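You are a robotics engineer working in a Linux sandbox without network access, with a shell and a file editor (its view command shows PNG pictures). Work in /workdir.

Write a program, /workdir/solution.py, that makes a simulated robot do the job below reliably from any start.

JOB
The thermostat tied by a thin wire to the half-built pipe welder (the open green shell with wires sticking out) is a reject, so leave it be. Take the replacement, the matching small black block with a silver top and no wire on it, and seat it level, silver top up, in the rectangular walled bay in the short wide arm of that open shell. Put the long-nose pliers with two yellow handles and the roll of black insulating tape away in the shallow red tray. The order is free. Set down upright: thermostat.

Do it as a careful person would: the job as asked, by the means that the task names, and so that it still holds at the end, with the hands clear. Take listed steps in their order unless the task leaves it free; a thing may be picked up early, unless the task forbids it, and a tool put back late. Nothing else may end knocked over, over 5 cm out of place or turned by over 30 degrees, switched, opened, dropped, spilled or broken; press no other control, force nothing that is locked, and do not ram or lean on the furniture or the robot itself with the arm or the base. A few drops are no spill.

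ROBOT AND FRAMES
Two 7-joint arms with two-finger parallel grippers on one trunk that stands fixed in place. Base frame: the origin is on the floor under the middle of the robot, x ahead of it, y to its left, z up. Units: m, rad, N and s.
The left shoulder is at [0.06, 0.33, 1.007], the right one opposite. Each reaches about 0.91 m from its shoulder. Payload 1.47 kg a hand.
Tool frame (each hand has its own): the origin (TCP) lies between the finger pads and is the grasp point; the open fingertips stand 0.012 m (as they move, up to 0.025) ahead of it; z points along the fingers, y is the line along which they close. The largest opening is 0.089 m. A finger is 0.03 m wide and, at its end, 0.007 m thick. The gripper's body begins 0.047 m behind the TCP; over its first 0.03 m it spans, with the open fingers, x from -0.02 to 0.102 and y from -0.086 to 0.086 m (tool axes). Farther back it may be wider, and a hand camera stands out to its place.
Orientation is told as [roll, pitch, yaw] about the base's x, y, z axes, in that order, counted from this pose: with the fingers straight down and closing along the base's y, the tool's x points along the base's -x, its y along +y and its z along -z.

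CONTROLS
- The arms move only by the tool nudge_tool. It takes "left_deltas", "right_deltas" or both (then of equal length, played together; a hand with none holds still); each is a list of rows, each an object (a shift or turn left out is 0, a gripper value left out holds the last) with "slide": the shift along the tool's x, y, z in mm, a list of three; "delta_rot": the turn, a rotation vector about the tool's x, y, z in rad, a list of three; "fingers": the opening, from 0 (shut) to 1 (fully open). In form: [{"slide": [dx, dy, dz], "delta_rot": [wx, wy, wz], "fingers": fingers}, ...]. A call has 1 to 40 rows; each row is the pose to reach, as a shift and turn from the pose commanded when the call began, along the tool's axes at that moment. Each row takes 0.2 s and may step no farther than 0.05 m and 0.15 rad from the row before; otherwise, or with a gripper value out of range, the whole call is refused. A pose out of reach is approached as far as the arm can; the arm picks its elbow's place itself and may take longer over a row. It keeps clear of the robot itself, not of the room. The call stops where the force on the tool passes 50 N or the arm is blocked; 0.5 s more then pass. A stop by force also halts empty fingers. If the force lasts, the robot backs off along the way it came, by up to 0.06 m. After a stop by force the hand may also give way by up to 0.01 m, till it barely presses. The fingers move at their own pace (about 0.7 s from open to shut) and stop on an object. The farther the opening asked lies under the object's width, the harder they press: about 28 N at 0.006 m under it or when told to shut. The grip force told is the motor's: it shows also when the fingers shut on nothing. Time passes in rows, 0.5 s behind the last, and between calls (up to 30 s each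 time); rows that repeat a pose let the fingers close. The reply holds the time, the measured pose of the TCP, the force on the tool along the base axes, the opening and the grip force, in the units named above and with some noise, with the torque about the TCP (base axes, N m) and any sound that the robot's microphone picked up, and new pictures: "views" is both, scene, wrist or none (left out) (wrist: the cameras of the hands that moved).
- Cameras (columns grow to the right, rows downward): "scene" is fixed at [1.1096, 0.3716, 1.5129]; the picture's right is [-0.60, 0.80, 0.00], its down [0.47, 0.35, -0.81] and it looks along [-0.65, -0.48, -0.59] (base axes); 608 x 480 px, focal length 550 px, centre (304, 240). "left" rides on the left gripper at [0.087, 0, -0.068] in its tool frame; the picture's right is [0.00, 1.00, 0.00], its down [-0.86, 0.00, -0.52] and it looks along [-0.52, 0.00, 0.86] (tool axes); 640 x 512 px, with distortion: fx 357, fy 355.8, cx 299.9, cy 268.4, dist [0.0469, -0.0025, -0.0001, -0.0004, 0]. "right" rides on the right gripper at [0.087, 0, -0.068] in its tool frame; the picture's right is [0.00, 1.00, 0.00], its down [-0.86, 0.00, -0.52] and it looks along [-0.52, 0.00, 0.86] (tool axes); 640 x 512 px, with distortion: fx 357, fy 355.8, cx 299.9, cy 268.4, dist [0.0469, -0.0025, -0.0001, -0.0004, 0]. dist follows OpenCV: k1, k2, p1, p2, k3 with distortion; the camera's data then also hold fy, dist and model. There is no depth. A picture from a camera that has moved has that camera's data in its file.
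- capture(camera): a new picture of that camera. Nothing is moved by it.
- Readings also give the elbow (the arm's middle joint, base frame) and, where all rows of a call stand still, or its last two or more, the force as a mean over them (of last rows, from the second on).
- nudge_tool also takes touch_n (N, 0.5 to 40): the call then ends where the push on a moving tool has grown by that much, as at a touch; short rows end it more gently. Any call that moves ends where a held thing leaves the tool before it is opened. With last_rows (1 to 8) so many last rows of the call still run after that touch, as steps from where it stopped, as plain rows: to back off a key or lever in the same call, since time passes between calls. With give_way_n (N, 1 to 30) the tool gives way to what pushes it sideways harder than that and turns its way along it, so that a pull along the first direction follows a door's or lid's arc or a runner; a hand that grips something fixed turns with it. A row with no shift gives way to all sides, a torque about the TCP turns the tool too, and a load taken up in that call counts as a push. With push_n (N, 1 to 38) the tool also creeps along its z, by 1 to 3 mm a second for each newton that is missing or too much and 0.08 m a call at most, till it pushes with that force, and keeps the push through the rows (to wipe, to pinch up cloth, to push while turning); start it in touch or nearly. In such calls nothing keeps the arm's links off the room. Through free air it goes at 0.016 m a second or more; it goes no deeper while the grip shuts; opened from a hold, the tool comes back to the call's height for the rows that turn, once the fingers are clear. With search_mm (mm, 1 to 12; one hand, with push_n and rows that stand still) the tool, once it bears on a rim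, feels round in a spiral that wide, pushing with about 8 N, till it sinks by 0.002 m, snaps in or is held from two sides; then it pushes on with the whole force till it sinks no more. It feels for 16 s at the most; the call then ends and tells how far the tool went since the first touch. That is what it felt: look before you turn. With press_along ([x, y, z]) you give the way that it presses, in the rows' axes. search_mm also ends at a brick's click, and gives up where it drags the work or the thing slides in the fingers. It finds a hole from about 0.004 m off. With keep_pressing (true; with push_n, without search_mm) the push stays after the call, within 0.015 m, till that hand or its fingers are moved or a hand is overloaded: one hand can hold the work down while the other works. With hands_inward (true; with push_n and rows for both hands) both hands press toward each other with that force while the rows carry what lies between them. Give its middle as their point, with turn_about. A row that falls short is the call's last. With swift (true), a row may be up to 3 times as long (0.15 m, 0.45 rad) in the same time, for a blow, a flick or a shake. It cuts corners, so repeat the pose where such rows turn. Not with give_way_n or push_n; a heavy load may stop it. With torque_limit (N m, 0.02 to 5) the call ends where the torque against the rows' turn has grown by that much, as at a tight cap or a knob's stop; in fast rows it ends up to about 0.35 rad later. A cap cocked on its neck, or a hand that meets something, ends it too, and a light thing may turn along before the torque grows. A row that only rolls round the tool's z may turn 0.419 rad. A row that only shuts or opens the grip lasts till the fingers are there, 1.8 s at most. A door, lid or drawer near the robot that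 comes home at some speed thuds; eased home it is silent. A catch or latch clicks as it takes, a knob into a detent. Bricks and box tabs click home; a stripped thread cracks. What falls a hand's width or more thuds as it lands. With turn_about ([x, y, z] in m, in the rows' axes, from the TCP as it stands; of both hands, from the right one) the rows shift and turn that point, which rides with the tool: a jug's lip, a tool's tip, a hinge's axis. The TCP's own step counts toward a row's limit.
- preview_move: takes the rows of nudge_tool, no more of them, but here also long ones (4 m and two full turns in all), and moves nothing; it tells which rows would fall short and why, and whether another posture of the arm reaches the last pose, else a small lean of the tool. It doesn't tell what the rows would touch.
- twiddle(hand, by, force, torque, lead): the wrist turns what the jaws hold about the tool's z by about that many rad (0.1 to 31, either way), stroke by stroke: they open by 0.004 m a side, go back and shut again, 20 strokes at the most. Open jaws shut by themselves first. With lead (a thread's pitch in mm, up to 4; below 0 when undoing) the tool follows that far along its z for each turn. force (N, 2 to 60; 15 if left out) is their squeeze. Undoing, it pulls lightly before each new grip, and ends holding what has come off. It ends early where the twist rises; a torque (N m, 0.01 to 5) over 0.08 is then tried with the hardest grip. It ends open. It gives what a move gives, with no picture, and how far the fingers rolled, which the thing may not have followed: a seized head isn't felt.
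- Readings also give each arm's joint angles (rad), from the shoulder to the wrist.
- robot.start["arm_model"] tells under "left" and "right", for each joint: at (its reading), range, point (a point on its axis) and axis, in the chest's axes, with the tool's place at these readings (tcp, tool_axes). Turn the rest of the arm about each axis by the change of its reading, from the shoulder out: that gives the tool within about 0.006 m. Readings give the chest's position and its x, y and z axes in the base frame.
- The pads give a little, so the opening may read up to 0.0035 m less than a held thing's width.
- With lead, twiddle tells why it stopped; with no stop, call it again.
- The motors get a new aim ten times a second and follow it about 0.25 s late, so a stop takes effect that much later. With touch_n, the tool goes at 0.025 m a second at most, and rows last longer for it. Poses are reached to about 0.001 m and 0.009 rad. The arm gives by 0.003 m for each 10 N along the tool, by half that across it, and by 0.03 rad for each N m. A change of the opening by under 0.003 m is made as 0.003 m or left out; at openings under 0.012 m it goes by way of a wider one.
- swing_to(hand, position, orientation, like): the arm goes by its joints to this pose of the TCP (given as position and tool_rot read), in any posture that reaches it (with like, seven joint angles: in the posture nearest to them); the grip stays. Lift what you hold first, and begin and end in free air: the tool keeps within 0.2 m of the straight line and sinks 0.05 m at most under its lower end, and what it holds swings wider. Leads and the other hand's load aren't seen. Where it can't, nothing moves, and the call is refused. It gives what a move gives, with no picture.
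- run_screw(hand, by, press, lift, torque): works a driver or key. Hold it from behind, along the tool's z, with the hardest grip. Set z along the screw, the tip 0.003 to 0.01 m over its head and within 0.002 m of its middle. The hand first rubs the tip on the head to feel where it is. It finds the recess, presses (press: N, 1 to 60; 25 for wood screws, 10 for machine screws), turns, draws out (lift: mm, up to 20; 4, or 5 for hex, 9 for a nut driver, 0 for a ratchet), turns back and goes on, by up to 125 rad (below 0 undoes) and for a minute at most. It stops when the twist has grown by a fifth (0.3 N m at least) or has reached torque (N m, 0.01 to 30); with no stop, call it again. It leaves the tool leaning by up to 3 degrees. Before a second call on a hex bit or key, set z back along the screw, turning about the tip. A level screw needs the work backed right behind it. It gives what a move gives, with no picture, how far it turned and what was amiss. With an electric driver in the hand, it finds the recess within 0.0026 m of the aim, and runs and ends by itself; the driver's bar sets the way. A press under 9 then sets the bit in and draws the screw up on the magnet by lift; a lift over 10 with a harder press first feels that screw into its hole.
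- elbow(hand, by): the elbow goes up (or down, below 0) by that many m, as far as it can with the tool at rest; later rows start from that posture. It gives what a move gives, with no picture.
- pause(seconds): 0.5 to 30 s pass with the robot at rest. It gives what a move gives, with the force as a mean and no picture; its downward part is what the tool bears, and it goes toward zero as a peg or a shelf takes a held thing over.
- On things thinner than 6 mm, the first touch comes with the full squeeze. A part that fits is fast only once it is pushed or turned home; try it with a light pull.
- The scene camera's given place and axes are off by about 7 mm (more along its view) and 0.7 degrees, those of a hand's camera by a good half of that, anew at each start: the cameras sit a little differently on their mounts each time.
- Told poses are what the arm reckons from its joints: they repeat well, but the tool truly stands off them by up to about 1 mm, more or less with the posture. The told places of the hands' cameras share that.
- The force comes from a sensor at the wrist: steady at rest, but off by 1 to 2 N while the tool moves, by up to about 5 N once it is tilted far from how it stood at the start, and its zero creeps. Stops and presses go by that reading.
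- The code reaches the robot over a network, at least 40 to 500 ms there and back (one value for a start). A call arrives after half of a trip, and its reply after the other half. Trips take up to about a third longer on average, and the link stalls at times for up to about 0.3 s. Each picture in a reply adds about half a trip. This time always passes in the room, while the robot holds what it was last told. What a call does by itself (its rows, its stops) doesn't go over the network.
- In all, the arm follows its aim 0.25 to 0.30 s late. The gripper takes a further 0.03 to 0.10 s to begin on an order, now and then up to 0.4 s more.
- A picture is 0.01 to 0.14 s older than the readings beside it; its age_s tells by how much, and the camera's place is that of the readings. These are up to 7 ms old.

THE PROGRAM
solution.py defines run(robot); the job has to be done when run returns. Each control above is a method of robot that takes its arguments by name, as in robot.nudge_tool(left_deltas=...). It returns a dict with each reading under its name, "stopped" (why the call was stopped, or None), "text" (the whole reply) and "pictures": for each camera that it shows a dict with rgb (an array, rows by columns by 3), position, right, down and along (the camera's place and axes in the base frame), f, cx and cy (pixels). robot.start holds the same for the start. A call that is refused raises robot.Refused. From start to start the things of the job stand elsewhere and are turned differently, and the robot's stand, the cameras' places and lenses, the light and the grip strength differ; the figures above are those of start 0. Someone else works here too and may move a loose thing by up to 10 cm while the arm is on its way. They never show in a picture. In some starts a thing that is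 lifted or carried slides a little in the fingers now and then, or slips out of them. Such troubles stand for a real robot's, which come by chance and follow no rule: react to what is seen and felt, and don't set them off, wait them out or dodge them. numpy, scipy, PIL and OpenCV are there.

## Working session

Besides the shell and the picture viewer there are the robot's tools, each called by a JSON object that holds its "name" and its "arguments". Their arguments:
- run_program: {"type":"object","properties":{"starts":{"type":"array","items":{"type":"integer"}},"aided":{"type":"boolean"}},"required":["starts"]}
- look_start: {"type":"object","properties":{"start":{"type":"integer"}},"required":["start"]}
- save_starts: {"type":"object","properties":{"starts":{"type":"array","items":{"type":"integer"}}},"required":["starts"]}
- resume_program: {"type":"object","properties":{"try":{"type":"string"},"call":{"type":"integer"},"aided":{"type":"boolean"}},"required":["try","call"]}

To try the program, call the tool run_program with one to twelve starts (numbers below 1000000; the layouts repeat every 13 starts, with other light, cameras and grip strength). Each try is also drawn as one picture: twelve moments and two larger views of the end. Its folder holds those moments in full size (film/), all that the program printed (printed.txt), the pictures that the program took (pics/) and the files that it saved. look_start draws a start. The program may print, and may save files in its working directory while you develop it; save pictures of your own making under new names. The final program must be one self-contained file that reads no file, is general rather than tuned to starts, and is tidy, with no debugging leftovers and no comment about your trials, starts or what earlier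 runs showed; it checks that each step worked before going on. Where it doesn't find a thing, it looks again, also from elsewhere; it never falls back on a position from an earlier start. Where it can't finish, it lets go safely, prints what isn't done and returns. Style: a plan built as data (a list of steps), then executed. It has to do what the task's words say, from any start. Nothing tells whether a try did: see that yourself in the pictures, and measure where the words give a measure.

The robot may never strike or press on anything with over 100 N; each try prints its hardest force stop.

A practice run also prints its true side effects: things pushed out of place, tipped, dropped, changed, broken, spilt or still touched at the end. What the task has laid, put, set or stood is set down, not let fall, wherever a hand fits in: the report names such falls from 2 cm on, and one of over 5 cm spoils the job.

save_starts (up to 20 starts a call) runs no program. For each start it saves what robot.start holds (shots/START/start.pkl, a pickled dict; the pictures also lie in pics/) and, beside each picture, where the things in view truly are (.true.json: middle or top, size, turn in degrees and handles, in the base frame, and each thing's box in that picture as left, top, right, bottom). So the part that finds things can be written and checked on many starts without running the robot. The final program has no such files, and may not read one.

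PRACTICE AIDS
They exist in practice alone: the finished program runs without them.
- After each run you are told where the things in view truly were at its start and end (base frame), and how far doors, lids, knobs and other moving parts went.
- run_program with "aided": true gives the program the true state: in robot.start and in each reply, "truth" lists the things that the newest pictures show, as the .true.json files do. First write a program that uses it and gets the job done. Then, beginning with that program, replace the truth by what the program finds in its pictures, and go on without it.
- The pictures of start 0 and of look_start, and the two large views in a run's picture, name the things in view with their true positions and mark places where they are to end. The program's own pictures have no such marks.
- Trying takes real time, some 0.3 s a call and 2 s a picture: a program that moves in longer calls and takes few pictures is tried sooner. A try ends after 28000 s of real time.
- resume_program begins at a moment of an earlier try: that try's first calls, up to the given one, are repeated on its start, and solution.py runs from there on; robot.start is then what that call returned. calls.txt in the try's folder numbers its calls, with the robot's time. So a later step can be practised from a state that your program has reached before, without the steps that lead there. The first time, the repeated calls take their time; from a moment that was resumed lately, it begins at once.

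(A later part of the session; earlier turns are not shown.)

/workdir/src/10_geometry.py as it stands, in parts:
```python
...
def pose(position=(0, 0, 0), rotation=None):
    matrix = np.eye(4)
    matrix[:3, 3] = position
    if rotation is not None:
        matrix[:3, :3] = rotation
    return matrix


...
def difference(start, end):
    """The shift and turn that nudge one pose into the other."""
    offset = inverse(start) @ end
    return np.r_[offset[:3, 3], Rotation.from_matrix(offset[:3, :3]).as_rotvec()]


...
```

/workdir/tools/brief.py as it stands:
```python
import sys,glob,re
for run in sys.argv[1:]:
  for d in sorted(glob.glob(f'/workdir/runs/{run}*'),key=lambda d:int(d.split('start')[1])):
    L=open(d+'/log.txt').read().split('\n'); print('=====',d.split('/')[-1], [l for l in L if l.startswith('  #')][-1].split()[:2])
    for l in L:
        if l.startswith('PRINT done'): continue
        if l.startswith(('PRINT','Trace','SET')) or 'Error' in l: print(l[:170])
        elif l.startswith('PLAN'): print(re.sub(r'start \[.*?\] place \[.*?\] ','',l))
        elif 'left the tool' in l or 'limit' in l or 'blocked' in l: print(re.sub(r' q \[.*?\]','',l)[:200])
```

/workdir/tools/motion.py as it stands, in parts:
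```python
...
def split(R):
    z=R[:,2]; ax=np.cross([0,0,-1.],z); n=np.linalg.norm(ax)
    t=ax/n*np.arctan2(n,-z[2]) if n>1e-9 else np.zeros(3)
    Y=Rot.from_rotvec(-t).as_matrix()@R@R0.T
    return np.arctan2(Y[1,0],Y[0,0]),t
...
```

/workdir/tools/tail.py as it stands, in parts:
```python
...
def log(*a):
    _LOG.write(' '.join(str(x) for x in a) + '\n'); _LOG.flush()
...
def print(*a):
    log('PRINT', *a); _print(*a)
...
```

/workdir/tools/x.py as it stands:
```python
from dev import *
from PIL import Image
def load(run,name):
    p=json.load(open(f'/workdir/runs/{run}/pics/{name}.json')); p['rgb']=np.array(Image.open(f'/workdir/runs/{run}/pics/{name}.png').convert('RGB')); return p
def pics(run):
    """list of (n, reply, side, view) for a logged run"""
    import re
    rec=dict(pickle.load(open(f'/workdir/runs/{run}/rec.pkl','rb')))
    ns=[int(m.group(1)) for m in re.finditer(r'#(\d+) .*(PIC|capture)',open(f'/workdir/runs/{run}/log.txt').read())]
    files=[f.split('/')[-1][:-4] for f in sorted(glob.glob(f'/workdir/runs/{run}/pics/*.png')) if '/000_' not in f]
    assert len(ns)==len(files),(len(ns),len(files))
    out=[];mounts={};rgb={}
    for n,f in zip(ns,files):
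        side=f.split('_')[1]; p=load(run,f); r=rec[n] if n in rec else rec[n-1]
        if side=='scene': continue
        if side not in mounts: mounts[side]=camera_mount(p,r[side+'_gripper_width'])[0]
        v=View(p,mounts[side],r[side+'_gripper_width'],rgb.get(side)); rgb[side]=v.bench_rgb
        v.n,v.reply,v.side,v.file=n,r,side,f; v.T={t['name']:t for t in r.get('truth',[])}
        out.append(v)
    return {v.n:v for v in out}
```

{"name": "run_program", "arguments": {"starts": [13,14,16,20,24,25], "aided": true}}

```text
start 13: the program ran to its end; ended at 216 s after 68 calls; force stops 0; side effects: none; picture: runs/010_start13/film.png
truly, at the start (base frame, m): spare thermostat middle [0.547, -0.009, 0.815], turned 158.0 degrees; thermostat bay of the half-built welder top [0.532, 0.179, 0.802], turned -73.0 degrees; long-nose pliers middle [0.569, -0.096, 0.805], turned -162.0 degrees; thermostat tray middle [0.74, -0.25, 0.822], turned -75.0 degrees; insulating tape middle [0.558, -0.48, 0.809], turned -174.0 degrees; cord brown core middle [0.561, 0.157, 0.822]; black lamp link middle [0.555, 0.181, 0.813]; short red lamp lead middle [0.564, 0.197, 0.826]; short lead sleeve middle [0.569, 0.205, 0.829], turned -23.0 degrees; half-built pipe welder middle [0.539, 0.172, 0.82], turned -73.0 degrees; rubber band middle [0.541, 0.245, 0.822]; long red lamp lead middle [0.602, 0.166, 0.825]; cord blue core middle [0.609, 0.148, 0.822]; splice sleeve middle [0.618, 0.163, 0.826], turned -23.0 degrees; bubble wrap middle [0.538, 0.272, 0.82], its own corners [[0.542, 0.319, 0.817], [0.562, 0.245, 0.827], [0.58, 0.233, 0.826], [0.55, 0.315, 0.809]], 44% lying open; thermostat capillary middle [0.603, 0.213, 0.823]
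truly, at the end (base frame, m): spare thermostat middle [0.526, 0.177, 0.825], turned 114.0 degrees; thermostat bay of the half-built welder top [0.52, 0.175, 0.802], turned -79.0 degrees; long-nose pliers middle [0.725, -0.233, 0.812], turned -132.0 degrees; thermostat tray middle [0.738, -0.251, 0.817], turned -73.0 degrees; insulating tape middle [0.779, -0.257, 0.819], turned 160.0 degrees; steel stand foot middle [0.572, 0.373, 0.809], turned -63.0 degrees; taped sheet of dot stickers middle [0.487, 0.36, 0.768], its own corners [[0.477, 0.38, 0.748], [0.477, 0.34, 0.748], [0.498, 0.34, 0.788], [0.498, 0.38, 0.788]], 53% lying open; bubble wrap middle [0.535, 0.268, 0.82], its own corners [[0.544, 0.314, 0.817], [0.556, 0.238, 0.827], [0.574, 0.225, 0.826], [0.552, 0.309, 0.81]], 44% lying open; wide sleeve middle [0.593, 0.344, 0.801], turned -33.0 degrees; rubber band middle [0.536, 0.241, 0.822]; solder wire middle [0.644, 0.374, 0.819]; finished welder flex middle [0.656, -0.393, 0.806]; half-built pipe welder middle [0.526, 0.167, 0.82], turned -79.0 degrees; taped sheet of dot stickers middle [0.482, 0.255, 0.754], its own corners [[0.468, 0.29, 0.72], [0.468, 0.22, 0.72], [0.498, 0.22, 0.788], [0.498, 0.29, 0.788]], 46% lying open; short lead sleeve middle [0.557, 0.201, 0.825], turned -13.0 degrees; short red lamp lead middle [0.554, 0.193, 0.823]
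truly, parts that move: long-nose pliers moving arm turns from 0 (shut) to -14 (open) degrees: 0 at the start, -14 to 0 on the way, 0 at the end; finished welder dial turns from 0 (shut) to 240 (open) degrees: 0 at the start, 0 to 0 on the way, 0 at the end
seat the spare thermostat in the shell's bay: the shell is no longer where it was; looking again
seat the spare thermostat in the shell's bay: there is no way to move the thermostat
seat the spare thermostat in the shell's bay: there is no way to move the thermostat
NOT DONE: seat the spare thermostat in the shell's bay
done: put the insulating tape in the red tray
done: put the long-nose pliers in the red tray

start 14: the program ran to its end; ended at 169 s after 50 calls; force stops 0; side effects: none; picture: runs/010_start14/film.png
truly, at the start (base frame, m): spare thermostat middle [0.586, -0.013, 0.815], turned 55.0 degrees; thermostat bay of the half-built welder top [0.582, 0.229, 0.802], turned -73.0 degrees; long-nose pliers middle [0.642, -0.078, 0.805], turned -178.0 degrees; thermostat tray middle [0.8, -0.188, 0.818], turned -1.0 degrees; insulating tape middle [0.721, -0.316, 0.813], turned 125.0 degrees; cord brown core middle [0.611, 0.207, 0.822]; short red lamp lead middle [0.614, 0.248, 0.826]; short lead sleeve middle [0.619, 0.255, 0.829], turned -23.0 degrees; half-built pipe welder middle [0.589, 0.222, 0.82], turned -73.0 degrees; long-nose pliers moving arm middle [0.615, -0.1, 0.805], turned to 0.0 degrees (shut 0.0, open -14.0); rubber band middle [0.591, 0.295, 0.822]; long red lamp lead middle [0.652, 0.216, 0.825]; cord blue core middle [0.659, 0.197, 0.823]; cord grommet middle [0.666, 0.106, 0.808], turned -76.0 degrees; splice sleeve middle [0.668, 0.213, 0.827],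 turned -23.0 degrees; bubble wrap middle [0.588, 0.322, 0.82], its own corners [[0.592, 0.369, 0.817], [0.612, 0.295, 0.827], [0.63, 0.283, 0.826], [0.6, 0.365, 0.809]], 44% lying open
truly, at the end (base frame, m): spare thermostat middle [0.583, 0.229, 0.817], turned -73.0 degrees; thermostat bay of the half-built welder top [0.582, 0.229, 0.802], turned -73.0 degrees; long-nose pliers middle [0.793, -0.19, 0.814], turned -124.0 degrees; thermostat tray middle [0.801, -0.188, 0.818], turned -1.0 degrees; insulating tape middle [0.78, -0.153, 0.815], turned 65.0 degrees; bubble wrap middle [0.594, 0.497, 0.813], its own corners [[0.598, 0.451, 0.819], [0.562, 0.519, 0.822], [0.555, 0.514, 0.808], [0.592, 0.451, 0.808]], 39% lying open; wrapped heating plate middle [0.595, 0.504, 0.811], turned 118.0 degrees; taped sheet of dot stickers middle [0.537, 0.411, 0.768], its own corners [[0.527, 0.431, 0.748], [0.527, 0.391, 0.748], [0.548, 0.391, 0.788], [0.548, 0.431, 0.788]], 53% lying open; bubble wrap middle [0.588, 0.322, 0.82], its own corners [[0.592, 0.369, 0.817], [0.612, 0.295, 0.827], [0.63, 0.283, 0.826], [0.6, 0.365, 0.809]], 44% lying open; steel stand foot middle [0.622, 0.423, 0.809], turned -63.0 degrees; rubber band middle [0.591, 0.295, 0.822]; wide sleeve middle [0.643, 0.394, 0.801], turned -33.0 degrees; half-built pipe welder middle [0.589, 0.222, 0.82], turned -73.0 degrees; taped sheet of dot stickers middle [0.532, 0.305, 0.754], its own corners [[0.518, 0.34, 0.72], [0.518, 0.27, 0.72], [0.548, 0.27, 0.788], [0.548, 0.34, 0.788]], 46% lying open; flat heat sink middle [0.668, 0.458, 0.808], turned 36.0 degrees; short lead sleeve middle [0.618, 0.256, 0.829], turned -25.0 degrees
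truly, parts that move: long-nose pliers moving arm turns from 0 (shut) to -14 (open) degrees: 0 at the start, -14 to 0 on the way, -3.2 at the end; finished welder dial turns from 0 (shut) to 240 (open) degrees: 0 at the start, 0 to 0 on the way, 0 at the end
done: seat the spare thermostat in the shell's bay
done: put the insulating tape in the red tray
done: put the long-nose pliers in the red tray

start 16: the program ran to its end; ended at 167 s after 50 calls; force stops 0; side effects: none; picture: runs/010_start16/film.png
truly, at the start (base frame, m): spare thermostat middle [0.609, -0.002, 0.815], turned 71.0 degrees; thermostat bay of the half-built welder top [0.582, 0.229, 0.802], turned -73.0 degrees; long-nose pliers middle [0.642, -0.078, 0.805], turned -178.0 degrees; thermostat tray middle [0.768, -0.172, 0.817], turned -91.0 degrees; insulating tape middle [0.629, -0.291, 0.809], turned 126.0 degrees; cord brown core middle [0.611, 0.207, 0.822]; black lamp link middle [0.605, 0.231, 0.813]; short red lamp lead middle [0.615, 0.247, 0.826]; half-built pipe welder middle [0.589, 0.222, 0.82], turned -73.0 degrees; short lead sleeve middle [0.619, 0.255, 0.829], turned -23.0 degrees; rubber band middle [0.591, 0.295, 0.822]; long red lamp lead middle [0.652, 0.216, 0.825]; bubble wrap middle [0.588, 0.322, 0.82], its own corners [[0.592, 0.369, 0.817], [0.612, 0.295, 0.827], [0.63, 0.283, 0.826], [0.6, 0.365, 0.809]], 44% lying open; cord blue core middle [0.659, 0.197, 0.823]; splice sleeve middle [0.668, 0.213, 0.827], turned -23.0 degrees; thermostat capillary middle [0.653, 0.263, 0.823]
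truly, at the end (base frame, m): spare thermostat middle [0.583, 0.23, 0.818], turned 106.0 degrees; thermostat bay of the half-built welder top [0.582, 0.229, 0.802], turned -73.0 degrees; long-nose pliers middle [0.762, -0.152, 0.809], turned -151.0 degrees; thermostat tray middle [0.767, -0.172, 0.815], turned -92.0 degrees; insulating tape middle [0.8, -0.192, 0.813], turned 170.0 degrees; rubber band middle [0.586, 0.521, 0.814]; bubble wrap middle [0.594, 0.496, 0.813], its own corners [[0.598, 0.451, 0.819], [0.562, 0.519, 0.822], [0.555, 0.514, 0.808], [0.592, 0.451, 0.808]], 39% lying open; wrapped heating plate middle [0.595, 0.504, 0.811], turned 118.0 degrees; taped sheet of dot stickers middle [0.537, 0.41, 0.768], its own corners [[0.527, 0.43, 0.748], [0.527, 0.39, 0.748], [0.548, 0.39, 0.788], [0.548, 0.43, 0.788]], 53% lying open; bubble wrap middle [0.588, 0.322, 0.82], its own corners [[0.592, 0.369, 0.817], [0.612, 0.295, 0.827], [0.63, 0.283, 0.826], [0.6, 0.365, 0.809]], 44% lying open; steel stand foot middle [0.622, 0.423, 0.809], turned -63.0 degrees; rubber band middle [0.591, 0.295, 0.822]; wide sleeve middle [0.643, 0.394, 0.801], turned -33.0 degrees; half-built pipe welder middle [0.589, 0.222, 0.82], turned -73.0 degrees; flat heat sink middle [0.65, 0.535, 0.808], turned 45.0 degrees; taped sheet of dot stickers middle [0.532, 0.305, 0.754], its own corners [[0.518, 0.34, 0.72], [0.518, 0.27, 0.72], [0.548, 0.27, 0.788], [0.548, 0.34, 0.788]], 46% lying open
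truly, parts that move: long-nose pliers moving arm turns from 0 (shut) to -14 (open) degrees: 0 at the start, -14 to 0 on the way, 0 at the end; finished welder dial turns from 0 (shut) to 240 (open) degrees: 0 at the start, 0 to 0 on the way, 0 at the end
done: seat the spare thermostat in the shell's bay
done: put the insulating tape in the red tray
done: put the long-nose pliers in the red tray

start 20: the program ran to its end; ended at 341 s after 112 calls; force stops 0; side effects: none; picture: runs/010_start20/film.png
truly, at the start (base frame, m): spare thermostat middle [0.633, -0.05, 0.815], turned 75.0 degrees; thermostat bay of the half-built welder top [0.582, 0.179, 0.802], turned -73.0 degrees; long-nose pliers middle [0.731, -0.138, 0.805], turned -4.0 degrees; thermostat tray middle [0.768, -0.224, 0.817], turned -92.0 degrees; insulating tape middle [0.602, -0.255, 0.809], turned -144.0 degrees; cord brown core middle [0.611, 0.157, 0.822]; short red lamp lead middle [0.614, 0.197, 0.826]; half-built pipe welder middle [0.589, 0.172, 0.82], turned -73.0 degrees; rubber band middle [0.591, 0.245, 0.822]; short lead sleeve middle [0.619, 0.205, 0.829], turned -23.0 degrees; bubble wrap middle [0.588, 0.272, 0.82], its own corners [[0.592, 0.319, 0.817], [0.612, 0.245, 0.827], [0.63, 0.233, 0.826], [0.6, 0.315, 0.809]], 44% lying open; long red lamp lead middle [0.652, 0.166, 0.825]; cord blue core middle [0.659, 0.147, 0.823]; splice sleeve middle [0.668, 0.163, 0.827], turned -23.0 degrees; thermostat capillary middle [0.653, 0.213, 0.823]; taped sheet of dot stickers middle [0.532, 0.255, 0.754], its own corners [[0.518, 0.29, 0.72], [0.518, 0.22, 0.72], [0.548, 0.22, 0.788], [0.548, 0.29, 0.788]], 46% lying open
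truly, at the end (base frame, m): spare thermostat middle [0.583, 0.178, 0.817], turned 107.0 degrees; thermostat bay of the half-built welder top [0.583, 0.179, 0.802], turned -72.0 degrees; long-nose pliers middle [0.773, -0.245, 0.809], turned 28.0 degrees; thermostat tray middle [0.768, -0.224, 0.815], turned -92.0 degrees; insulating tape middle [0.733, -0.206, 0.813], turned -116.0 degrees; bubble wrap middle [0.594, 0.446, 0.813], its own corners [[0.598, 0.401, 0.819], [0.562, 0.469, 0.822], [0.555, 0.464, 0.808], [0.592, 0.401, 0.808]], 39% lying open; wrapped heating plate middle [0.595, 0.454, 0.811], turned 118.0 degrees; taped sheet of dot stickers middle [0.537, 0.36, 0.768], its own corners [[0.527, 0.38, 0.748], [0.527, 0.34, 0.748], [0.548, 0.34, 0.788], [0.548, 0.38, 0.788]], 53% lying open; steel stand foot middle [0.622, 0.373, 0.809], turned -63.0 degrees; bubble wrap middle [0.588, 0.272, 0.82], its own corners [[0.592, 0.319, 0.817], [0.612, 0.245, 0.827], [0.63, 0.233, 0.826], [0.6, 0.315, 0.809]], 45% lying open; flat heat sink middle [0.65, 0.485, 0.808], turned 45.0 degrees; bare heating plate middle [0.615, 0.6, 0.809], turned -4.0 degrees; rubber band middle [0.591, 0.245, 0.822]; flat heat sink middle [0.668, 0.408, 0.808], turned 36.0 degrees; wide sleeve middle [0.643, 0.344, 0.801], turned -33.0 degrees; smoothing paddle middle [0.666, 0.424, 0.82], turned 44.0 degrees
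truly, parts that move: long-nose pliers moving arm turns from 0 (shut) to -14 (open) degrees: 0 at the start, -14 to 0 on the way, 0 at the end
seat the spare thermostat in the shell's bay: the thermostat is no longer where it was; looking again
seat the spare thermostat in the shell's bay: the thermostat does not go down into its place; looking again
put the long-nose pliers in the red tray: the fingers met something beside the pliers; looking again
done: seat the spare thermostat in the shell's bay
done: put the insulating tape in the red tray
done: put the long-nose pliers in the red tray

start 24: the program ran to its end; ended at 380 s after 115 calls; force stops 0; side effects: none; picture: runs/010_start24/film.png
truly, at the start (base frame, m): spare thermostat middle [0.637, 0.009, 0.815], turned -112.0 degrees; thermostat bay of the half-built welder top [0.632, 0.229, 0.802], turned -73.0 degrees; long-nose pliers middle [0.738, -0.078, 0.805], turned -176.0 degrees; thermostat tray middle [0.819, -0.167, 0.817], turned -90.0 degrees; insulating tape middle [0.912, -0.503, 0.811], turned 15.0 degrees; cord brown core middle [0.661, 0.207, 0.822]; black lamp link middle [0.655, 0.231, 0.813]; half-built pipe welder middle [0.639, 0.222, 0.82], turned -73.0 degrees; short red lamp lead middle [0.665, 0.247, 0.826]; rubber band middle [0.641, 0.295, 0.822]; short lead sleeve middle [0.669, 0.255, 0.829], turned -23.0 degrees; bubble wrap middle [0.638, 0.322, 0.82], its own corners [[0.642, 0.369, 0.817], [0.662, 0.295, 0.827], [0.68, 0.283, 0.826], [0.65, 0.365, 0.809]], 44% lying open; long red lamp lead middle [0.702, 0.216, 0.825]; cord blue core middle [0.709, 0.197, 0.823]; taped sheet of dot stickers middle [0.582, 0.305, 0.754], its own corners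 [[0.568, 0.34, 0.72], [0.568, 0.27, 0.72], [0.598, 0.27, 0.788], [0.598, 0.34, 0.788]], 46% lying open; splice sleeve middle [0.718, 0.213, 0.827], turned -23.0 degrees
truly, at the end (base frame, m): spare thermostat middle [0.612, 0.222, 0.822], turned -75.0 degrees; thermostat bay of the half-built welder top [0.632, 0.229, 0.802], turned -73.0 degrees; long-nose pliers middle [0.813, -0.161, 0.809], turned -147.0 degrees; thermostat tray middle [0.819, -0.167, 0.815], turned -90.0 degrees; insulating tape middle [0.912, -0.503, 0.811], turned 15.0 degrees; bubble wrap middle [0.644, 0.496, 0.813], its own corners [[0.648, 0.451, 0.819], [0.612, 0.519, 0.822], [0.605, 0.514, 0.808], [0.642, 0.451, 0.808]], 39% lying open; taped sheet of dot stickers middle [0.587, 0.41, 0.768], its own corners [[0.577, 0.43, 0.748], [0.577, 0.39, 0.748], [0.598, 0.39, 0.788], [0.598, 0.43, 0.788]], 53% lying open; wrapped heating plate middle [0.645, 0.504, 0.811], turned 118.0 degrees; bubble wrap middle [0.638, 0.322, 0.82], its own corners [[0.642, 0.369, 0.817], [0.662, 0.295, 0.827], [0.68, 0.283, 0.826], [0.65, 0.365, 0.809]], 44% lying open; rubber band middle [0.641, 0.295, 0.822]; steel stand foot middle [0.672, 0.423, 0.809], turned -63.0 degrees; half-built pipe welder middle [0.639, 0.221, 0.82], turned -73.0 degrees; wide sleeve middle [0.693, 0.394, 0.801], turned -33.0 degrees; short red lamp lead middle [0.665, 0.247, 0.826]; flat heat sink middle [0.718, 0.458, 0.808], turned 36.0 degrees; black lamp link middle [0.655, 0.231, 0.813]
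truly, parts that move: long-nose pliers moving arm turns from 0 (shut) to -14 (open) degrees: 0 at the start, -14 to 0 on the way, 0 at the end; meter mode key slides from 0 (shut) to 2 (open) mm: -0 at the start, -0 to -0 on the way, -0 at the end; meter hold key slides from 0 (shut) to 2 (open) mm: -0 at the start, -0 to -0 on the way, -0 at the end; meter light key slides from 0 (shut) to 2 (open) mm: -0 at the start, -0 to -0 on the way, -0 at the end; meter reset key slides from 0 (shut) to 2 (open) mm: -0 at the start, -0 to -0 on the way, -0 at the end; finished welder dial turns from 0 (shut) to 240 (open) degrees: 0 at the start, 0 to 0 on the way, 0 at the end
seat the spare thermostat in the shell's bay: the thermostat has slipped in the fingers; looking again
seat the spare thermostat in the shell's bay: there is no way to move the thermostat
put the insulating tape in the red tray: the tape is nowhere to be seen
seat the spare thermostat in the shell's bay: the thermostat is nowhere to be seen
put the insulating tape in the red tray: the tape is nowhere to be seen
NOT DONE: seat the spare thermostat in the shell's bay
NOT DONE: put the insulating tape in the red tray
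done: put the long-nose pliers in the red tray

start 25: the program ran to its end; ended at 197 s after 64 calls; force stops 0; side effects: none; picture: runs/010_start25/film.png
truly, at the start (base frame, m): spare thermostat middle [0.627, -0.084, 0.815], turned 163.0 degrees; thermostat bay of the half-built welder top [0.632, 0.229, 0.802], turned -73.0 degrees; long-nose pliers middle [0.684, -0.035, 0.805], turned -176.0 degrees; thermostat tray middle [0.835, -0.197, 0.821], turned 20.0 degrees; insulating tape middle [0.651, -0.21, 0.809], turned 38.0 degrees; long-nose pliers moving arm middle [0.658, -0.058, 0.805], turned to 0.0 degrees (shut 0.0, open -14.0); cord brown core middle [0.667, 0.21, 0.823]; short red lamp lead middle [0.665, 0.247, 0.826]; half-built pipe welder middle [0.639, 0.222, 0.82], turned -73.0 degrees; finished welder flex middle [0.755, -0.344, 0.808]; short lead sleeve middle [0.669, 0.255, 0.829], turned -23.0 degrees; rubber band middle [0.641, 0.295, 0.822]
truly, at the end (base frame, m): spare thermostat middle [0.631, 0.23, 0.817], turned 104.0 degrees; thermostat bay of the half-built welder top [0.632, 0.229, 0.802], turned -73.0 degrees; long-nose pliers middle [0.84, -0.184, 0.809], turned 146.0 degrees; thermostat tray middle [0.836, -0.196, 0.815], turned 20.0 degrees; insulating tape middle [0.83, -0.24, 0.82], turned -4.0 degrees; taped sheet of dot stickers middle [0.587, 0.41, 0.768], its own corners [[0.577, 0.43, 0.748], [0.577, 0.39, 0.748], [0.598, 0.39, 0.788], [0.598, 0.43, 0.788]], 53% lying open; bubble wrap middle [0.638, 0.322, 0.82], its own corners [[0.642, 0.369, 0.817], [0.662, 0.295, 0.827], [0.68, 0.283, 0.826], [0.65, 0.365, 0.809]], 44% lying open; rubber band middle [0.641, 0.295, 0.822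]; steel stand foot middle [0.672, 0.423, 0.809], turned -63.0 degrees; taped sheet of dot stickers middle [0.582, 0.305, 0.754], its own corners [[0.568, 0.34, 0.72], [0.568, 0.27, 0.72], [0.598, 0.27, 0.788], [0.598, 0.34, 0.788]], 46% lying open; half-built pipe welder middle [0.639, 0.222, 0.82], turned -73.0 degrees; wide sleeve middle [0.693, 0.394, 0.801], turned -33.0 degrees; short lead sleeve middle [0.667, 0.256, 0.828], turned -25.0 degrees; short red lamp lead middle [0.665, 0.247, 0.826]; black lamp link middle [0.655, 0.232, 0.812]; solder wire middle [0.744, 0.425, 0.82]
truly, parts that move: long-nose pliers moving arm turns from 0 (shut) to -14 (open) degrees: 0 at the start, -14 to 0 on the way, 0 at the end; finished welder dial turns from 0 (shut) to 240 (open) degrees: 0 at the start, 0 to 0 on the way, 0 at the end
done: seat the spare thermostat in the shell's bay
done: put the insulating tape in the red tray
done: put the long-nose pliers in the red tray
```

```bash
cd /workdir; python tools/brief.py 010
```

```text
===== 010_start13 ['#68', '215.4']
PLAN thermostat left Bay cost 2.7 pads [ 0.   0.  15.5] open 37 lean 0 gaps pick 27.8 place 3.0 body 2.0 2.3s
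SET DOWN thermostat 6.2 above; off [ 0.2 -1.   6.2  1.3 -2.7  3.2]
SET DOWN thermostat 0.0 above; off [ 0.   0.3  0.   0.3  0.4 -3.9]
PLAN thermostat left Bay cost 6.1 pads [ 0.   0.  15.5] open 37 lean 1 gaps pick 2.0 place 3.2 body 2.2 1.6s
SET DOWN thermostat 5.4 above; off [ 0.3 -0.2  5.4 -0.6 -4.7  3.3]
PRINT seat the spare thermostat in the shell's bay: the shell is no longer where it was; looking again
PRINT seat the spare thermostat in the shell's bay: there is no way to move the thermostat
PLAN tape right Tray cost 7.2 pads [ 0.  0. 11.] open 78 lean 13 gaps pick 97.5 place 3.6 body 11.8 8.2s
SET DOWN tape -2.2 above; off [-0.1  0.3 -2.2 -2.3 -2.2  2.1]
PLAN pliers right Tray cost 2.6 pads [-55.    0.    4.5] open 61 lean 7 gaps pick 107.5 place 6.4 body 3.2 2.7s
SET DOWN pliers 0.7 above; off [ 0.4  0.3  0.8 -1.3 -0.3 -0.6]
PRINT seat the spare thermostat in the shell's bay: there is no way to move the thermostat
PRINT NOT DONE: seat the spare thermostat in the shell's bay
===== 010_start14 ['#50', '169.0']
PLAN thermostat left Bay cost 4.1 pads [ 0.   0.  15.5] open 37 lean 0 gaps pick 21.0 place 2.2 body 2.0 2.1s
SET DOWN thermostat 0.5 above; off [-0.2  0.5  0.5  3.7  4.2  1.7]
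PLAN tape right Tray cost 15.3 pads [ 0.   0.  13.8] open 78 lean 19 gaps pick 11.6 place 3.0 body 9.0 6.4s
SET DOWN tape -0.1 above; off [ 0.2  0.2 -0.1  6.1  2.6  0.5]
PLAN pliers right Tray cost 6.1 pads [-62.    0.    4.5] open 61 lean 14 gaps pick 73.6 place 3.6 body 2.8 2.5s
SET DOWN pliers 4.9 above; off [-0.4 -0.5  4.9 -7.5 -1.  -0.3]
===== 010_start16 ['#50', '167.0']
PLAN thermostat left Bay cost 2.9 pads [ 0.   0.  15.5] open 37 lean 0 gaps pick 42.4 place 3.0 body 2.0 1.5s
SET DOWN thermostat 0.4 above; off [ 0.3  0.6  0.4 -3.4  0.1 -1.4]
PLAN tape right Tray cost 9.5 pads [ 0.   0.  13.8] open 78 lean 19 gaps pick 32.2 place 3.6 body 11.0 10.5s
SET DOWN tape 1.5 above; off [ 0.6 -0.1  1.5  0.8 -0.1  1.4]
PLAN pliers right Tray cost 2.8 pads [-62.    0.    4.5] open 61 lean 7 gaps pick 54.4 place 7.4 body 3.0 3.2s
SET DOWN pliers 0.5 above; off [ 0.3 -0.1  0.5  2.6  1.6  0.8]
===== 010_start20 ['#112', '341.2']
PLAN thermostat left Bay cost 5.4 pads [ 0.   0.  15.5] open 37 lean 0 gaps pick 46.8 place 2.2 body 2.0 2.3s
PRINT seat the spare thermostat in the shell's bay: the thermostat is no longer where it was; looking again
PLAN thermostat right Bench cost 6.2 pads [ 0.  0. 14.] open 41 lean 0 gaps pick 27.4 place 51.3 body 58.3 2.5s
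SET DOWN thermostat 0.3 above; off [-0.2  0.8  0.3 -4.   2.   6. ]
PLAN thermostat left Bay cost 4.4 pads [ 0.   0.  15.5] open 37 lean 0 gaps pick 39.6 place 2.2 body 2.0 3.1s
SET DOWN thermostat 6.8 above; off [ 0.3  0.8  6.8  0.3 -5.4 -1.5]
SET DOWN thermostat 6.8 above; off [ 0.4 -0.4  6.8  1.7  3.3  4.3]
SET DOWN thermostat 6.5 above; off [ 0.4  0.2  6.5 -4.  -2.4 -6.2]
SET DOWN thermostat -1.2 above; off [-0.3  0.8 -1.2  0.8  3.7 -2.2]
PRINT seat the spare thermostat in the shell's bay: the thermostat does not go down into its place; looking again
PLAN thermostat left Bay cost 3.3 pads [ 0.   0.  15.5] open 37 lean 0 gaps pick 37.5 place 3.0 body 2.0 2.1s
SET DOWN thermostat -0.3 above; off [ 0.3 -0.4 -0.3 -3.7  0.2  0.1]
PLAN tape right Tray cost 7.9 pads [ 0.  0. 11.] open 78 lean 6 gaps pick 48.8 place 5.0 body 13.0 7.0s
SET DOWN tape 0.2 above; off [ 0.6 -0.4  0.2  3.2  0.8  0.4]
PLAN pliers right Bench cost 12.6 pads [-4.   0.   4.5] open 22 lean 9 gaps pick 6.0 place 62.2 body 26.0 2.7s
PRINT put the long-nose pliers in the red tray: the fingers met something beside the pliers; looking again
PLAN pliers right Bench cost 12.1 pads [2.  0.  4.5] open 28 lean 9 gaps pick 4.0 place 64.4 body 49.0 2.4s
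SET DOWN pliers 2.4 above; off [ 0.   0.6  2.4 -0.  12.   4.5]
PLAN pliers right Tray cost 8.1 pads [-62.    0.    4.5] open 61 lean 21 gaps pick 16.2 place 12.0 body 2.0 2.5s
SET DOWN pliers 2.4 above; off [-0.4 -0.5  2.4 -1.  -2.3 -1.6]
===== 010_start24 ['#115', '380.3']
PLAN thermostat left Bay cost 3.2 pads [ 0.   0.  15.5] open 37 lean 0 gaps pick 57.7 place 2.8 body 2.0 2.2s
PRINT seat the spare thermostat in the shell's bay: the thermostat has slipped in the fingers; looking again
PRINT seat the spare thermostat in the shell's bay: there is no way to move the thermostat
PRINT put the insulating tape in the red tray: the tape is nowhere to be seen
PLAN pliers right Tray cost 2.6 pads [-62.    0.    4.5] open 61 lean 21 gaps pick 5.0 place 6.0 body 6.0 2.2s
SET DOWN pliers -2.5 above; off [-0.1 -0.2 -2.6  5.2  3.6 -2.3]
PRINT seat the spare thermostat in the shell's bay: the thermostat is nowhere to be seen
PRINT put the insulating tape in the red tray: the tape is nowhere to be seen
PRINT NOT DONE: seat the spare thermostat in the shell's bay
PRINT NOT DONE: put the insulating tape in the red tray
===== 010_start25 ['#64', '196.7']
PLAN thermostat right Bench cost 9.1 pads [ 0.  0. 14.] open 41 lean 23 gaps pick 6.2 place 17.1 body 21.6 2.4s
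SET DOWN thermostat 0.3 above; off [-0.1  0.2  0.3 -4.   3.7 -3.7]
PLAN thermostat left Bay cost 3.9 pads [ 0.   0.  15.5] open 37 lean 0 gaps pick 9.2 place 2.2 body 2.0 2.5s
SET DOWN thermostat 0.8 above; off [-0.6 -0.5  0.8  0.9  1.3  0.5]
PLAN tape right Tray cost 21.7 pads [ 0.  0. 11.] open 78 lean 26 gaps pick 82.3 place 2.0 body 10.2 3.3s
SET DOWN tape -0.7 above; off [ 0.7  0.  -0.6  0.7 -6.8 -7.4]
PLAN pliers right Tray cost 5.9 pads [-62.    0.    4.5] open 61 lean 27 gaps pick 86.5 place 6.4 body 4.2 2.5s
SET DOWN pliers -0.6 above; off [ 0.1  0.3 -0.6  0.3  1.5 -0.1]
```

```bash
cd /workdir && cat > tools/lg.sh <<'E'
#!/bin/sh
# lg.sh run from to
awk -v a=$2 -v b=$3 '/^  #/{n=substr($1,2)+0} n>=a&&n<=b' runs/$1/log.txt | sed -e 's/ q \[[^]]*\] el [0-9.]*//' -e 's/nudge //' -e 's/stopped in row \([0-9]*\) ([a-z]* hand): /STOP \1 /' -e 's/the force on the tool changed.*/touch/' | cut -c1-${4:-170}
E
chmod +x tools/lg.sh; tools/lg.sh 010_start13 5 34 | grep -v spot; echo; tools/lg.sh 010_start20 18 40 | grep -v spot
```

```text
  #5 32.5 l n=7 [0.4716, 0.1968, 0.9253] w 0.036 0.1 F [0.0, 0.1, 0.0]  PIC 
LOCATED shell [530.7 178.  800.1   0.   16.8] TRUE [0.532, 0.179, 0.802] yaw -73.0 tilt None None
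  #6 37.1 l n=6 [0.4949, 0.0234, 0.9054] w 0.036 0.0 F [0.0, 0.2, 0.3]  PIC 
LOCATED thermostat [546.4 -10.1 800.6   0.1 157.5] TRUE [0.547, -0.009, 0.815] yaw 158.0 tilt 0 [0.8, 0.83]
PLAN thermostat left Bay cost 2.7 pads [ 0.   0.  15.5] open 37 lean 0 start [546.4 -10.1 800.6   0.1 -22.5] place [530.7 178.  802.1   0.  -73.2] gaps pick 27.8 place 3.
  #7 41.5 l n=5 [0.546, -0.0096, 0.8911] w 0.036 0.0 F [-0.1, 0.1, 0.0]  PIC 
    refit thermostat support 0.80 moved [ 0.2 -0.1 -0.4 -0.3 -1.9 -0.2] TRUE [0.547, -0.009, 0.815] yaw 158.0 tilt 0 [0.8, 0.83]
  #8 42.8 l n=2 [0.5469, -0.0107, 0.8665] w 0.036 0.1 F [-0.2, 0.0, 0.2]   
  #9 45.0 l n=7 [0.5467, -0.01, 0.8361] w 0.036 0.1 F [-0.1, 0.1, 0.1] touch  
  #10 46.3 l n=1 [0.5468, -0.0098, 0.8363] w 0.0227 28.1 F [-0.1, 0.0, 0.5]   
  #11 48.2 l n=6 [0.5466, -0.0103, 0.8744] w 0.0227 27.6 F [0.1, 0.0, -0.4]  PIC 
    held thermostat support 0.75 moved [-0.9  0.1 -1.  -1.  12.   5.4] at [544.2 -10.7 837.1   0.3 -22.3] TRUE [0.547, -0.01, 0.854] yaw 157.0 tilt 0 [0.838, 0.869]
  #12 51.8 l n=11 [0.5135, 0.172, 0.8749] w 0.0227 27.7 F [0.0, 0.0, -0.4]  PIC 
    held thermostat support 0.81 moved [ 0.7 -0.   0.6 -1.7  6.7 -2.4] at [512.2 171.6 837.9   0.3 -73.2] TRUE [0.514, 0.172, 0.854] yaw 107.0 tilt 1 [0.839, 0.87]
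    refit shell support 0.91 moved [ 0.5  0.2  0.2 -1.5 -0.4 -4.6] TRUE [0.532, 0.179, 0.802] yaw -73.0 tilt None None
  #13 55.8 l n=13 [0.5306, 0.1783, 0.8504] w 0.0227 27.7 F [-0.2, -0.3, -0.2] touch  
  #14 57.8 l n=12 [0.53, 0.178, 0.8451] w 0.0227 28.3 F [-0.2, 0.0, 0.6] touch  STOP 6 touch
SET DOWN thermostat 6.2 above; off [ 0.2 -1.   6.2  1.3 -2.7  3.2]
  #15 59.8 l n=6 [0.5311, 0.1787, 0.8846] w 0.0227 28.3 F [0.0, -0.1, -0.5]  PIC 
    held thermostat support 0.85 moved [ 0.3 -0.   0.3 -1.8 -2.7 -2.6] at [530.  177.7 847.8   0.5 -73.3] TRUE [0.531, 0.179, 0.864] yaw 107.0 tilt 1 [0.848, 0.879]
  #16 61.7 l n=2 [0.5128, 0.174, 0.8842] w 0.0227 27.2 F [0.0, 0.0, -0.3]  PIC 
    held thermostat support 0.87 moved [ 0.1 -0.   0.2 -1.8  2.1 -2.5] at [511.5 172.9 848.    0.3 -73.5] TRUE [0.513, 0.174, 0.864] yaw 107.0 tilt 1 [0.848, 0.879]
    refit shell support 0.99 moved [ 0.3  0.3  0.3 -1.2 -0.8 -2.6] TRUE [0.532, 0.179, 0.802] yaw -73.0 tilt None None
  #17 66.0 l n=14 [0.5315, 0.1788, 0.8506] w 0.0227 28.1 F [-0.3, -0.1, -0.1] touch  
  #18 69.0 l n=13 [0.531, 0.1788, 0.8385] w 0.0227 27.6 F [-0.2, -0.1, 0.4] touch  STOP 12 touch
SET DOWN thermostat 0.0 above; off [ 0.   0.3  0.   0.3  0.4 -3.9]
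  #19 70.1 l n=1 [0.531, 0.1777, 0.8384] w 0.0267 0.1 F [0.1, -0.1, -0.1]   
  #20 71.7 l n=4 [0.5306, 0.178, 0.8851] w 0.0267 0.1 F [0.0, 0.0, -0.1]   
  #21 74.2 l n=9 [0.4727, 0.1968, 0.9252] w 0.036 0.0 F [0.1, -0.2, 0.0]  PIC 
LOCATED shell [530.8 177.8 799.8   0.   16.8] TRUE [0.532, 0.179, 0.802] yaw -73.0 tilt None None
LOCATED thermostat [529.5 176.3 806.1   0.6 106.9] TRUE [0.531, 0.179, 0.817] yaw 107.0 tilt 0 [0.802, 0.833]
PLAN thermostat left Bay cost 6.1 pads [ 0.   0.  15.5] open 37 lean 1 start [529.5 176.3 806.1   0.6 -73.1] place [530.8 177.8 801.8   0.  -73.2] gaps pick 2.0 place 3.2
  #22 82.7 l n=10 [0.53, 0.1759, 0.897] w 0.036 0.0 F [0.0, 0.1, -0.1]  PIC 
    refit thermostat support 0.74 moved [ 0.3  0.3 -0.5  0.3 -0.5  8. ] TRUE [0.531, 0.179, 0.817] yaw 107.0 tilt 0 [0.802, 0.833]
  #23 84.0 l n=2 [0.5305, 0.1757, 0.8714] w 0.036 0.1 F [0.0, 0.0, 0.1]   
  #24 86.0 l n=6 [0.53, 0.1762, 0.8413] w 0.036 0.1 F [-0.2, 0.0, 0.2] touch  
  #25 87.1 l n=1 [0.53, 0.1764, 0.8416] w 0.0232 28.0 F [0.1, 0.4, 0.6]   
  #26 89.0 l n=6 [0.5304, 0.176, 0.8744] w 0.0232 28.0 F [0.0, 0.1, -1.1]  PIC 
    held thermostat support 0.70 moved [-1.  -0.7 -1.8 -0.9 -7.9  1.9] at [528.  175.6 836.2   0.8 -72.2] TRUE [0.53, 0.178, 0.851] yaw 108.0 tilt 2 [0.835, 0.866]
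  #27 90.8 l n=2 [0.5145, 0.1725, 0.8759] w 0.0232 28.3 F [0.3, -0.2, -0.7]  PIC 
    held thermostat support 0.61 moved [-0.4  0.4 -0.4  1.8 -6.  -3.7] at [512.8 172.8 837.1   0.5 -73.5] TRUE [0.514, 0.175, 0.852] yaw 107.0 tilt 2 [0.837, 0.868]
    refit shell support 0.32 moved [  -3.8   -0.8   -0.     0.     0.  -116.9] TRUE [0.519, 0.175, 0.802] yaw -80.0 tilt None None
  #28 92.6 l n=2 [0.5147, 0.1724, 0.876] w 0.0232 27.6 F [0.6, -0.1, -0.8]  PIC 
  #29 93.8 l n=2 [0.531, 0.1747, 0.8762] w 0.0232 28.3 F [-0.2, -0.1, -0.5]   
  #30 95.9 l n=7 [0.5309, 0.1749, 0.8515] w 0.0232 27.9 F [-0.7, -0.1, 0.6] touch  
  #31 97.6 l n=10 [0.5309, 0.1748, 0.8492] w 0.0232 28.2 F [-0.5, -0.1, 0.9] touch  STOP 5 touch
SET DOWN thermostat 5.4 above; off [ 0.3 -0.2  5.4 -0.6 -4.7  3.3]
  #32 98.8 l n=1 [0.5309, 0.1748, 0.8492] w 0.0272 0.1 F [-0.2, 0.0, 0.2]   
  #33 100.1 l n=3 [0.5316, 0.1748, 0.8844] w 0.0267 0.1 F [0.0, 0.0, -0.1]   
PRINT seat the spare thermostat in the shell's bay: the shell is no longer where it was; looking again
  #34 102.6 l n=9 [0.4733, 0.1969, 0.9253] w 0.036 0.1 F [0.0, 0.2, -0.1]  PIC 
LOCATED shell [518.8 173.5 800.2   0.   10.8] TRUE [0.52, 0.175, 0.802] yaw -79.0 tilt None None
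    wire 0.05
LOCATED thermostat [524.5 173.7 807.2   0.9 114.2] TRUE [0.526, 0.177, 0.825] yaw 114.0 tilt 16 [0.806, 0.844]
TROUBLE in choose there is no way to move the thermostat
PRINT seat the spare thermostat in the shell's bay: there is no way to move the thermostat

  #18 74.9 r n=4 [0.5928, -0.0718, 0.8369] w 0.0308 27.4 F [-0.2, -0.1, -0.2] touch  
  #19 77.6 r n=10 [0.5933, -0.0721, 0.8289] w 0.0308 27.5 F [-0.4, -0.3, 0.3] touch  STOP 9 touch
SET DOWN thermostat 0.3 above; off [-0.2  0.8  0.3 -4.   2.   6. ]
  #20 78.8 r n=1 [0.5933, -0.0721, 0.8288] w 0.035 0.1 F [-0.2, 0.0, 0.0]   
  #21 80.4 r n=4 [0.592, -0.0723, 0.8846] w 0.035 0.1 F [-0.3, -0.2, -0.1]   
  #22 84.4 r n=12 [0.3979, -0.4485, 1.0795] w 0.035 0.1 F [-0.2, -0.3, 0.0]   
  #23 87.4 l n=10 [0.5244, 0.1935, 0.9261] w 0.0361 0.1 F [-0.5, -0.4, -0.5]  PIC 
LOCATED shell [583.4 178.  800.1   0.   16.7] TRUE [0.582, 0.179, 0.802] yaw -73.0 tilt None None
  #24 93.2 l n=7 [0.5433, -0.0351, 0.9061] w 0.0361 0.0 F [0.0, -0.5, -0.6]  PIC 
LOCATED thermostat [594.9 -74.2 800.1   0.   74.7] TRUE [0.594, -0.072, 0.815] yaw 75.0 tilt 0 [0.8, 0.83]
PLAN thermostat left Bay cost 4.4 pads [ 0.   0.  15.5] open 37 lean 0 start [ 594.9  -74.2  800.1    0.  -105.3] place [583.4 178.  802.1   0.  -73.3] gaps pick 39.6 pla
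  #25 100.1 l n=12 [0.5946, -0.0738, 0.8913] w 0.0361 0.1 F [0.5, 0.1, -0.3]  PIC 
    refit thermostat support 0.83 moved [-0.1 -0.4  0.2 -0.4 -2.6  2.5] TRUE [0.594, -0.072, 0.815] yaw 75.0 tilt 0 [0.8, 0.83]
  #26 101.5 l n=2 [0.5948, -0.0738, 0.8663] w 0.0361 0.0 F [0.5, 0.3, -0.2]   
  #27 103.7 l n=7 [0.5946, -0.0742, 0.8356] w 0.0361 0.1 F [0.4, 0.0, -0.2] touch  
  #28 105.2 l n=1 [0.5946, -0.0745, 0.8359] w 0.0228 28.0 F [0.4, -0.1, -0.1]   
  #29 107.2 l n=6 [0.5945, -0.0737, 0.8744] w 0.0228 28.3 F [0.3, -0.1, -0.4]  PIC 
    held thermostat support 0.87 moved [-0.5  0.  -0.  -0.1  0.3 -1.9] at [ 595.6  -73.9  838.6    0.2 -105.2] TRUE [0.595, -0.072, 0.854] yaw 75.0 tilt 0 [0.838, 0.869]
  #30 111.3 l n=14 [0.5667, 0.1724, 0.8735] w 0.0228 27.6 F [0.2, 0.0, -0.4]  PIC 
    held thermostat support 0.94 moved [-0.9 -0.  -0.9  0.5 -4.6  4.7] at [567.  173.  836.7   0.4 -73.4] TRUE [0.566, 0.174, 0.852] yaw 106.0 tilt 1 [0.837, 0.868]
    refit shell support 0.95 moved [-0.2 -0.2  0.5 -1.2 -1.3 -1.3] TRUE [0.582, 0.179, 0.802] yaw -73.0 tilt None None
  #31 115.5 l n=13 [0.5839, 0.1757, 0.8511] w 0.0228 27.7 F [-0.1, 0.0, -0.3] touch  
  #32 117.6 l n=13 [0.5845, 0.1759, 0.8459] w 0.0228 27.7 F [-0.4, 0.2, 0.4] touch  STOP 7 touch
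SET DOWN thermostat 6.8 above; off [ 0.3  0.8  6.8  0.3 -5.4 -1.5]
  #33 119.8 l n=6 [0.5844, 0.1753, 0.8822] w 0.0228 27.4 F [0.1, 0.2, -0.7]  PIC 
    held thermostat support 0.92 moved [-0.4 -0.  -0.4  0.1  2.1 -1.6] at [584.3 176.3 845.3   0.1 -73.5] TRUE [0.584, 0.177, 0.861] yaw 106.0 tilt 0 [0.846, 0.877]
  #34 121.4 l n=2 [0.5666, 0.171, 0.8827] w 0.0228 28.0 F [0.4, 0.2, -0.5]  PIC 
    held thermostat support 0.92 moved [-0.1  0.  -0.1  0.1  1.9  1.1] at [566.7 172.4 845.7   0.3 -73. ] TRUE [0.566, 0.173, 0.862] yaw 107.0 tilt 0 [0.847, 0.877]
    refit shell support 0.94 moved [ 0.2 -0.3  0.3 -0.8 -1.2 -0.6] TRUE [0.583, 0.179, 0.802] yaw -73.0 tilt None None
  #35 125.9 l n=14 [0.584, 0.1751, 0.8511] w 0.0228 28.0 F [0.0, 0.0, -0.6] touch  
  #36 127.8 l n=12 [0.584, 0.1747, 0.8462] w 0.0228 28.0 F [0.1, 0.1, 0.4] touch  STOP 6 touch
SET DOWN thermostat 6.8 above; off [ 0.4 -0.4  6.8  1.7  3.3  4.3]
  #37 129.9 l n=6 [0.5844, 0.1752, 0.8829] w 0.0228 28.2 F [0.4, -0.2, -0.7]  PIC 
    held thermostat support 0.90 moved [-0.  -0.  -0.1 -0.1 -1.5 -1.2] at [584.5 176.7 845.6   0.2 -73.1] TRUE [0.584, 0.177, 0.862] yaw 107.0 tilt 0 [0.847, 0.877]
  #38 131.7 l n=2 [0.5672, 0.171, 0.8827] w 0.0228 27.7 F [0.4, 0.1, -0.6]  PIC 
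    held thermostat support 0.94 moved [-0.   0.  -0.   0.5  0.9  0.9] at [567.  172.4 845.7   0.2 -73.6] TRUE [0.567, 0.173, 0.862] yaw 106.0 tilt 1 [0.847, 0.878]
    refit shell support 0.98 moved [-0.  -0.5  0.3 -0.8 -1.1  0.6] TRUE [0.583, 0.179, 0.802] yaw -73.0 tilt None None
  #39 135.9 l n=14 [0.5844, 0.1756, 0.851] w 0.0228 27.9 F [0.1, -0.2, -0.4] touch  
  #40 138.1 l n=12 [0.5846, 0.1749, 0.846] w 0.0228 27.5 F [-0.2, 0.0, 0.6] touch  STOP 7 touch
SET DOWN thermostat 6.5 above; off [ 0.4  0.2  6.5 -4.  -2.4 -6.2]
```

```bash
cd /workdir && cat > tools/t7.py <<'E'
from x import *
for run in sorted(glob.glob('runs/010*'))+['runs/008_start3']:
    V=pics(run.split('/')[-1]); D={'left':[],'right':[]}
    for v in V.values():
        r=v.reply; t=pose(r[v.side+'_position'],Rotation.from_euler('xyz',r[v.side+'_tool_rot']).as_matrix()@np.diag([-1,1,-1]))
        D[v.side].append(difference(t,v.tool)*1e3)
    for k in D: print(run,k,np.mean(D[k],0),np.std(D[k],0))
E
python tools/t7.py
```

```text
runs/010_start13 left [-0.43  1.3   0.2  -1.21  2.28 -0.97] [0.6  0.13 0.24 0.8  0.8  0.45]
runs/010_start13 right [ 0.35  0.71 -0.52 -1.46  0.59 -0.92] [0.23 0.21 0.21 0.59 0.65 0.52]
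runs/010_start14 left [-0.36 -1.25  0.16 -0.46  1.23  0.14] [0.91 0.43 0.13 0.63 0.75 0.53]
runs/010_start14 right [-0.89  0.12 -1.17 -0.48  1.09  0.24] [0.26 0.34 0.11 0.65 0.64 0.64]
runs/010_start16 left [-0.56 -1.24  0.43  0.01  1.12 -1.39] [1.   0.52 0.1  0.45 0.81 0.69]
runs/010_start16 right [-0.96 -0.29 -1.4  -0.15  0.17 -1.7 ] [0.27 0.22 0.17 0.94 0.63 0.45]
runs/010_start20 left [1.03 0.18 0.34 0.4  0.91 0.32] [0.23 0.86 0.31 0.6  0.77 0.82]
runs/010_start20 right [ 0.72 -0.73 -0.72  0.6   1.63  0.47] [0.26 0.2  0.26 0.81 0.59 0.64]
runs/010_start24 left [-1.53 -0.17 -0.18 -0.51  0.99  0.18] [0.29 0.5  0.2  0.66 0.66 0.54]
runs/010_start24 right [ 0.09  0.82 -0.69 -0.57  0.73  0.32] [0.28 0.17 0.17 0.69 0.59 0.5 ]
runs/010_start25 left [ 0.46 -1.36  0.46 -0.56  1.06 -0.63] [0.58 0.23 0.18 0.71 0.82 0.62]
runs/010_start25 right [-0.44 -0.65 -1.24 -0.04  0.63 -0.82] [0.42 0.38 0.2  0.55 0.7  0.59]
runs/008_start3 left [-1.83  0.12 -0.32 -0.2   1.02 -1.08] [0.58 1.1  0.32 0.69 0.9  0.68]
runs/008_start3 right [-0.5   1.1  -1.41  0.02  0.22 -1.19] [0.31 0.21 0.17 0.72 0.59 0.58]
```

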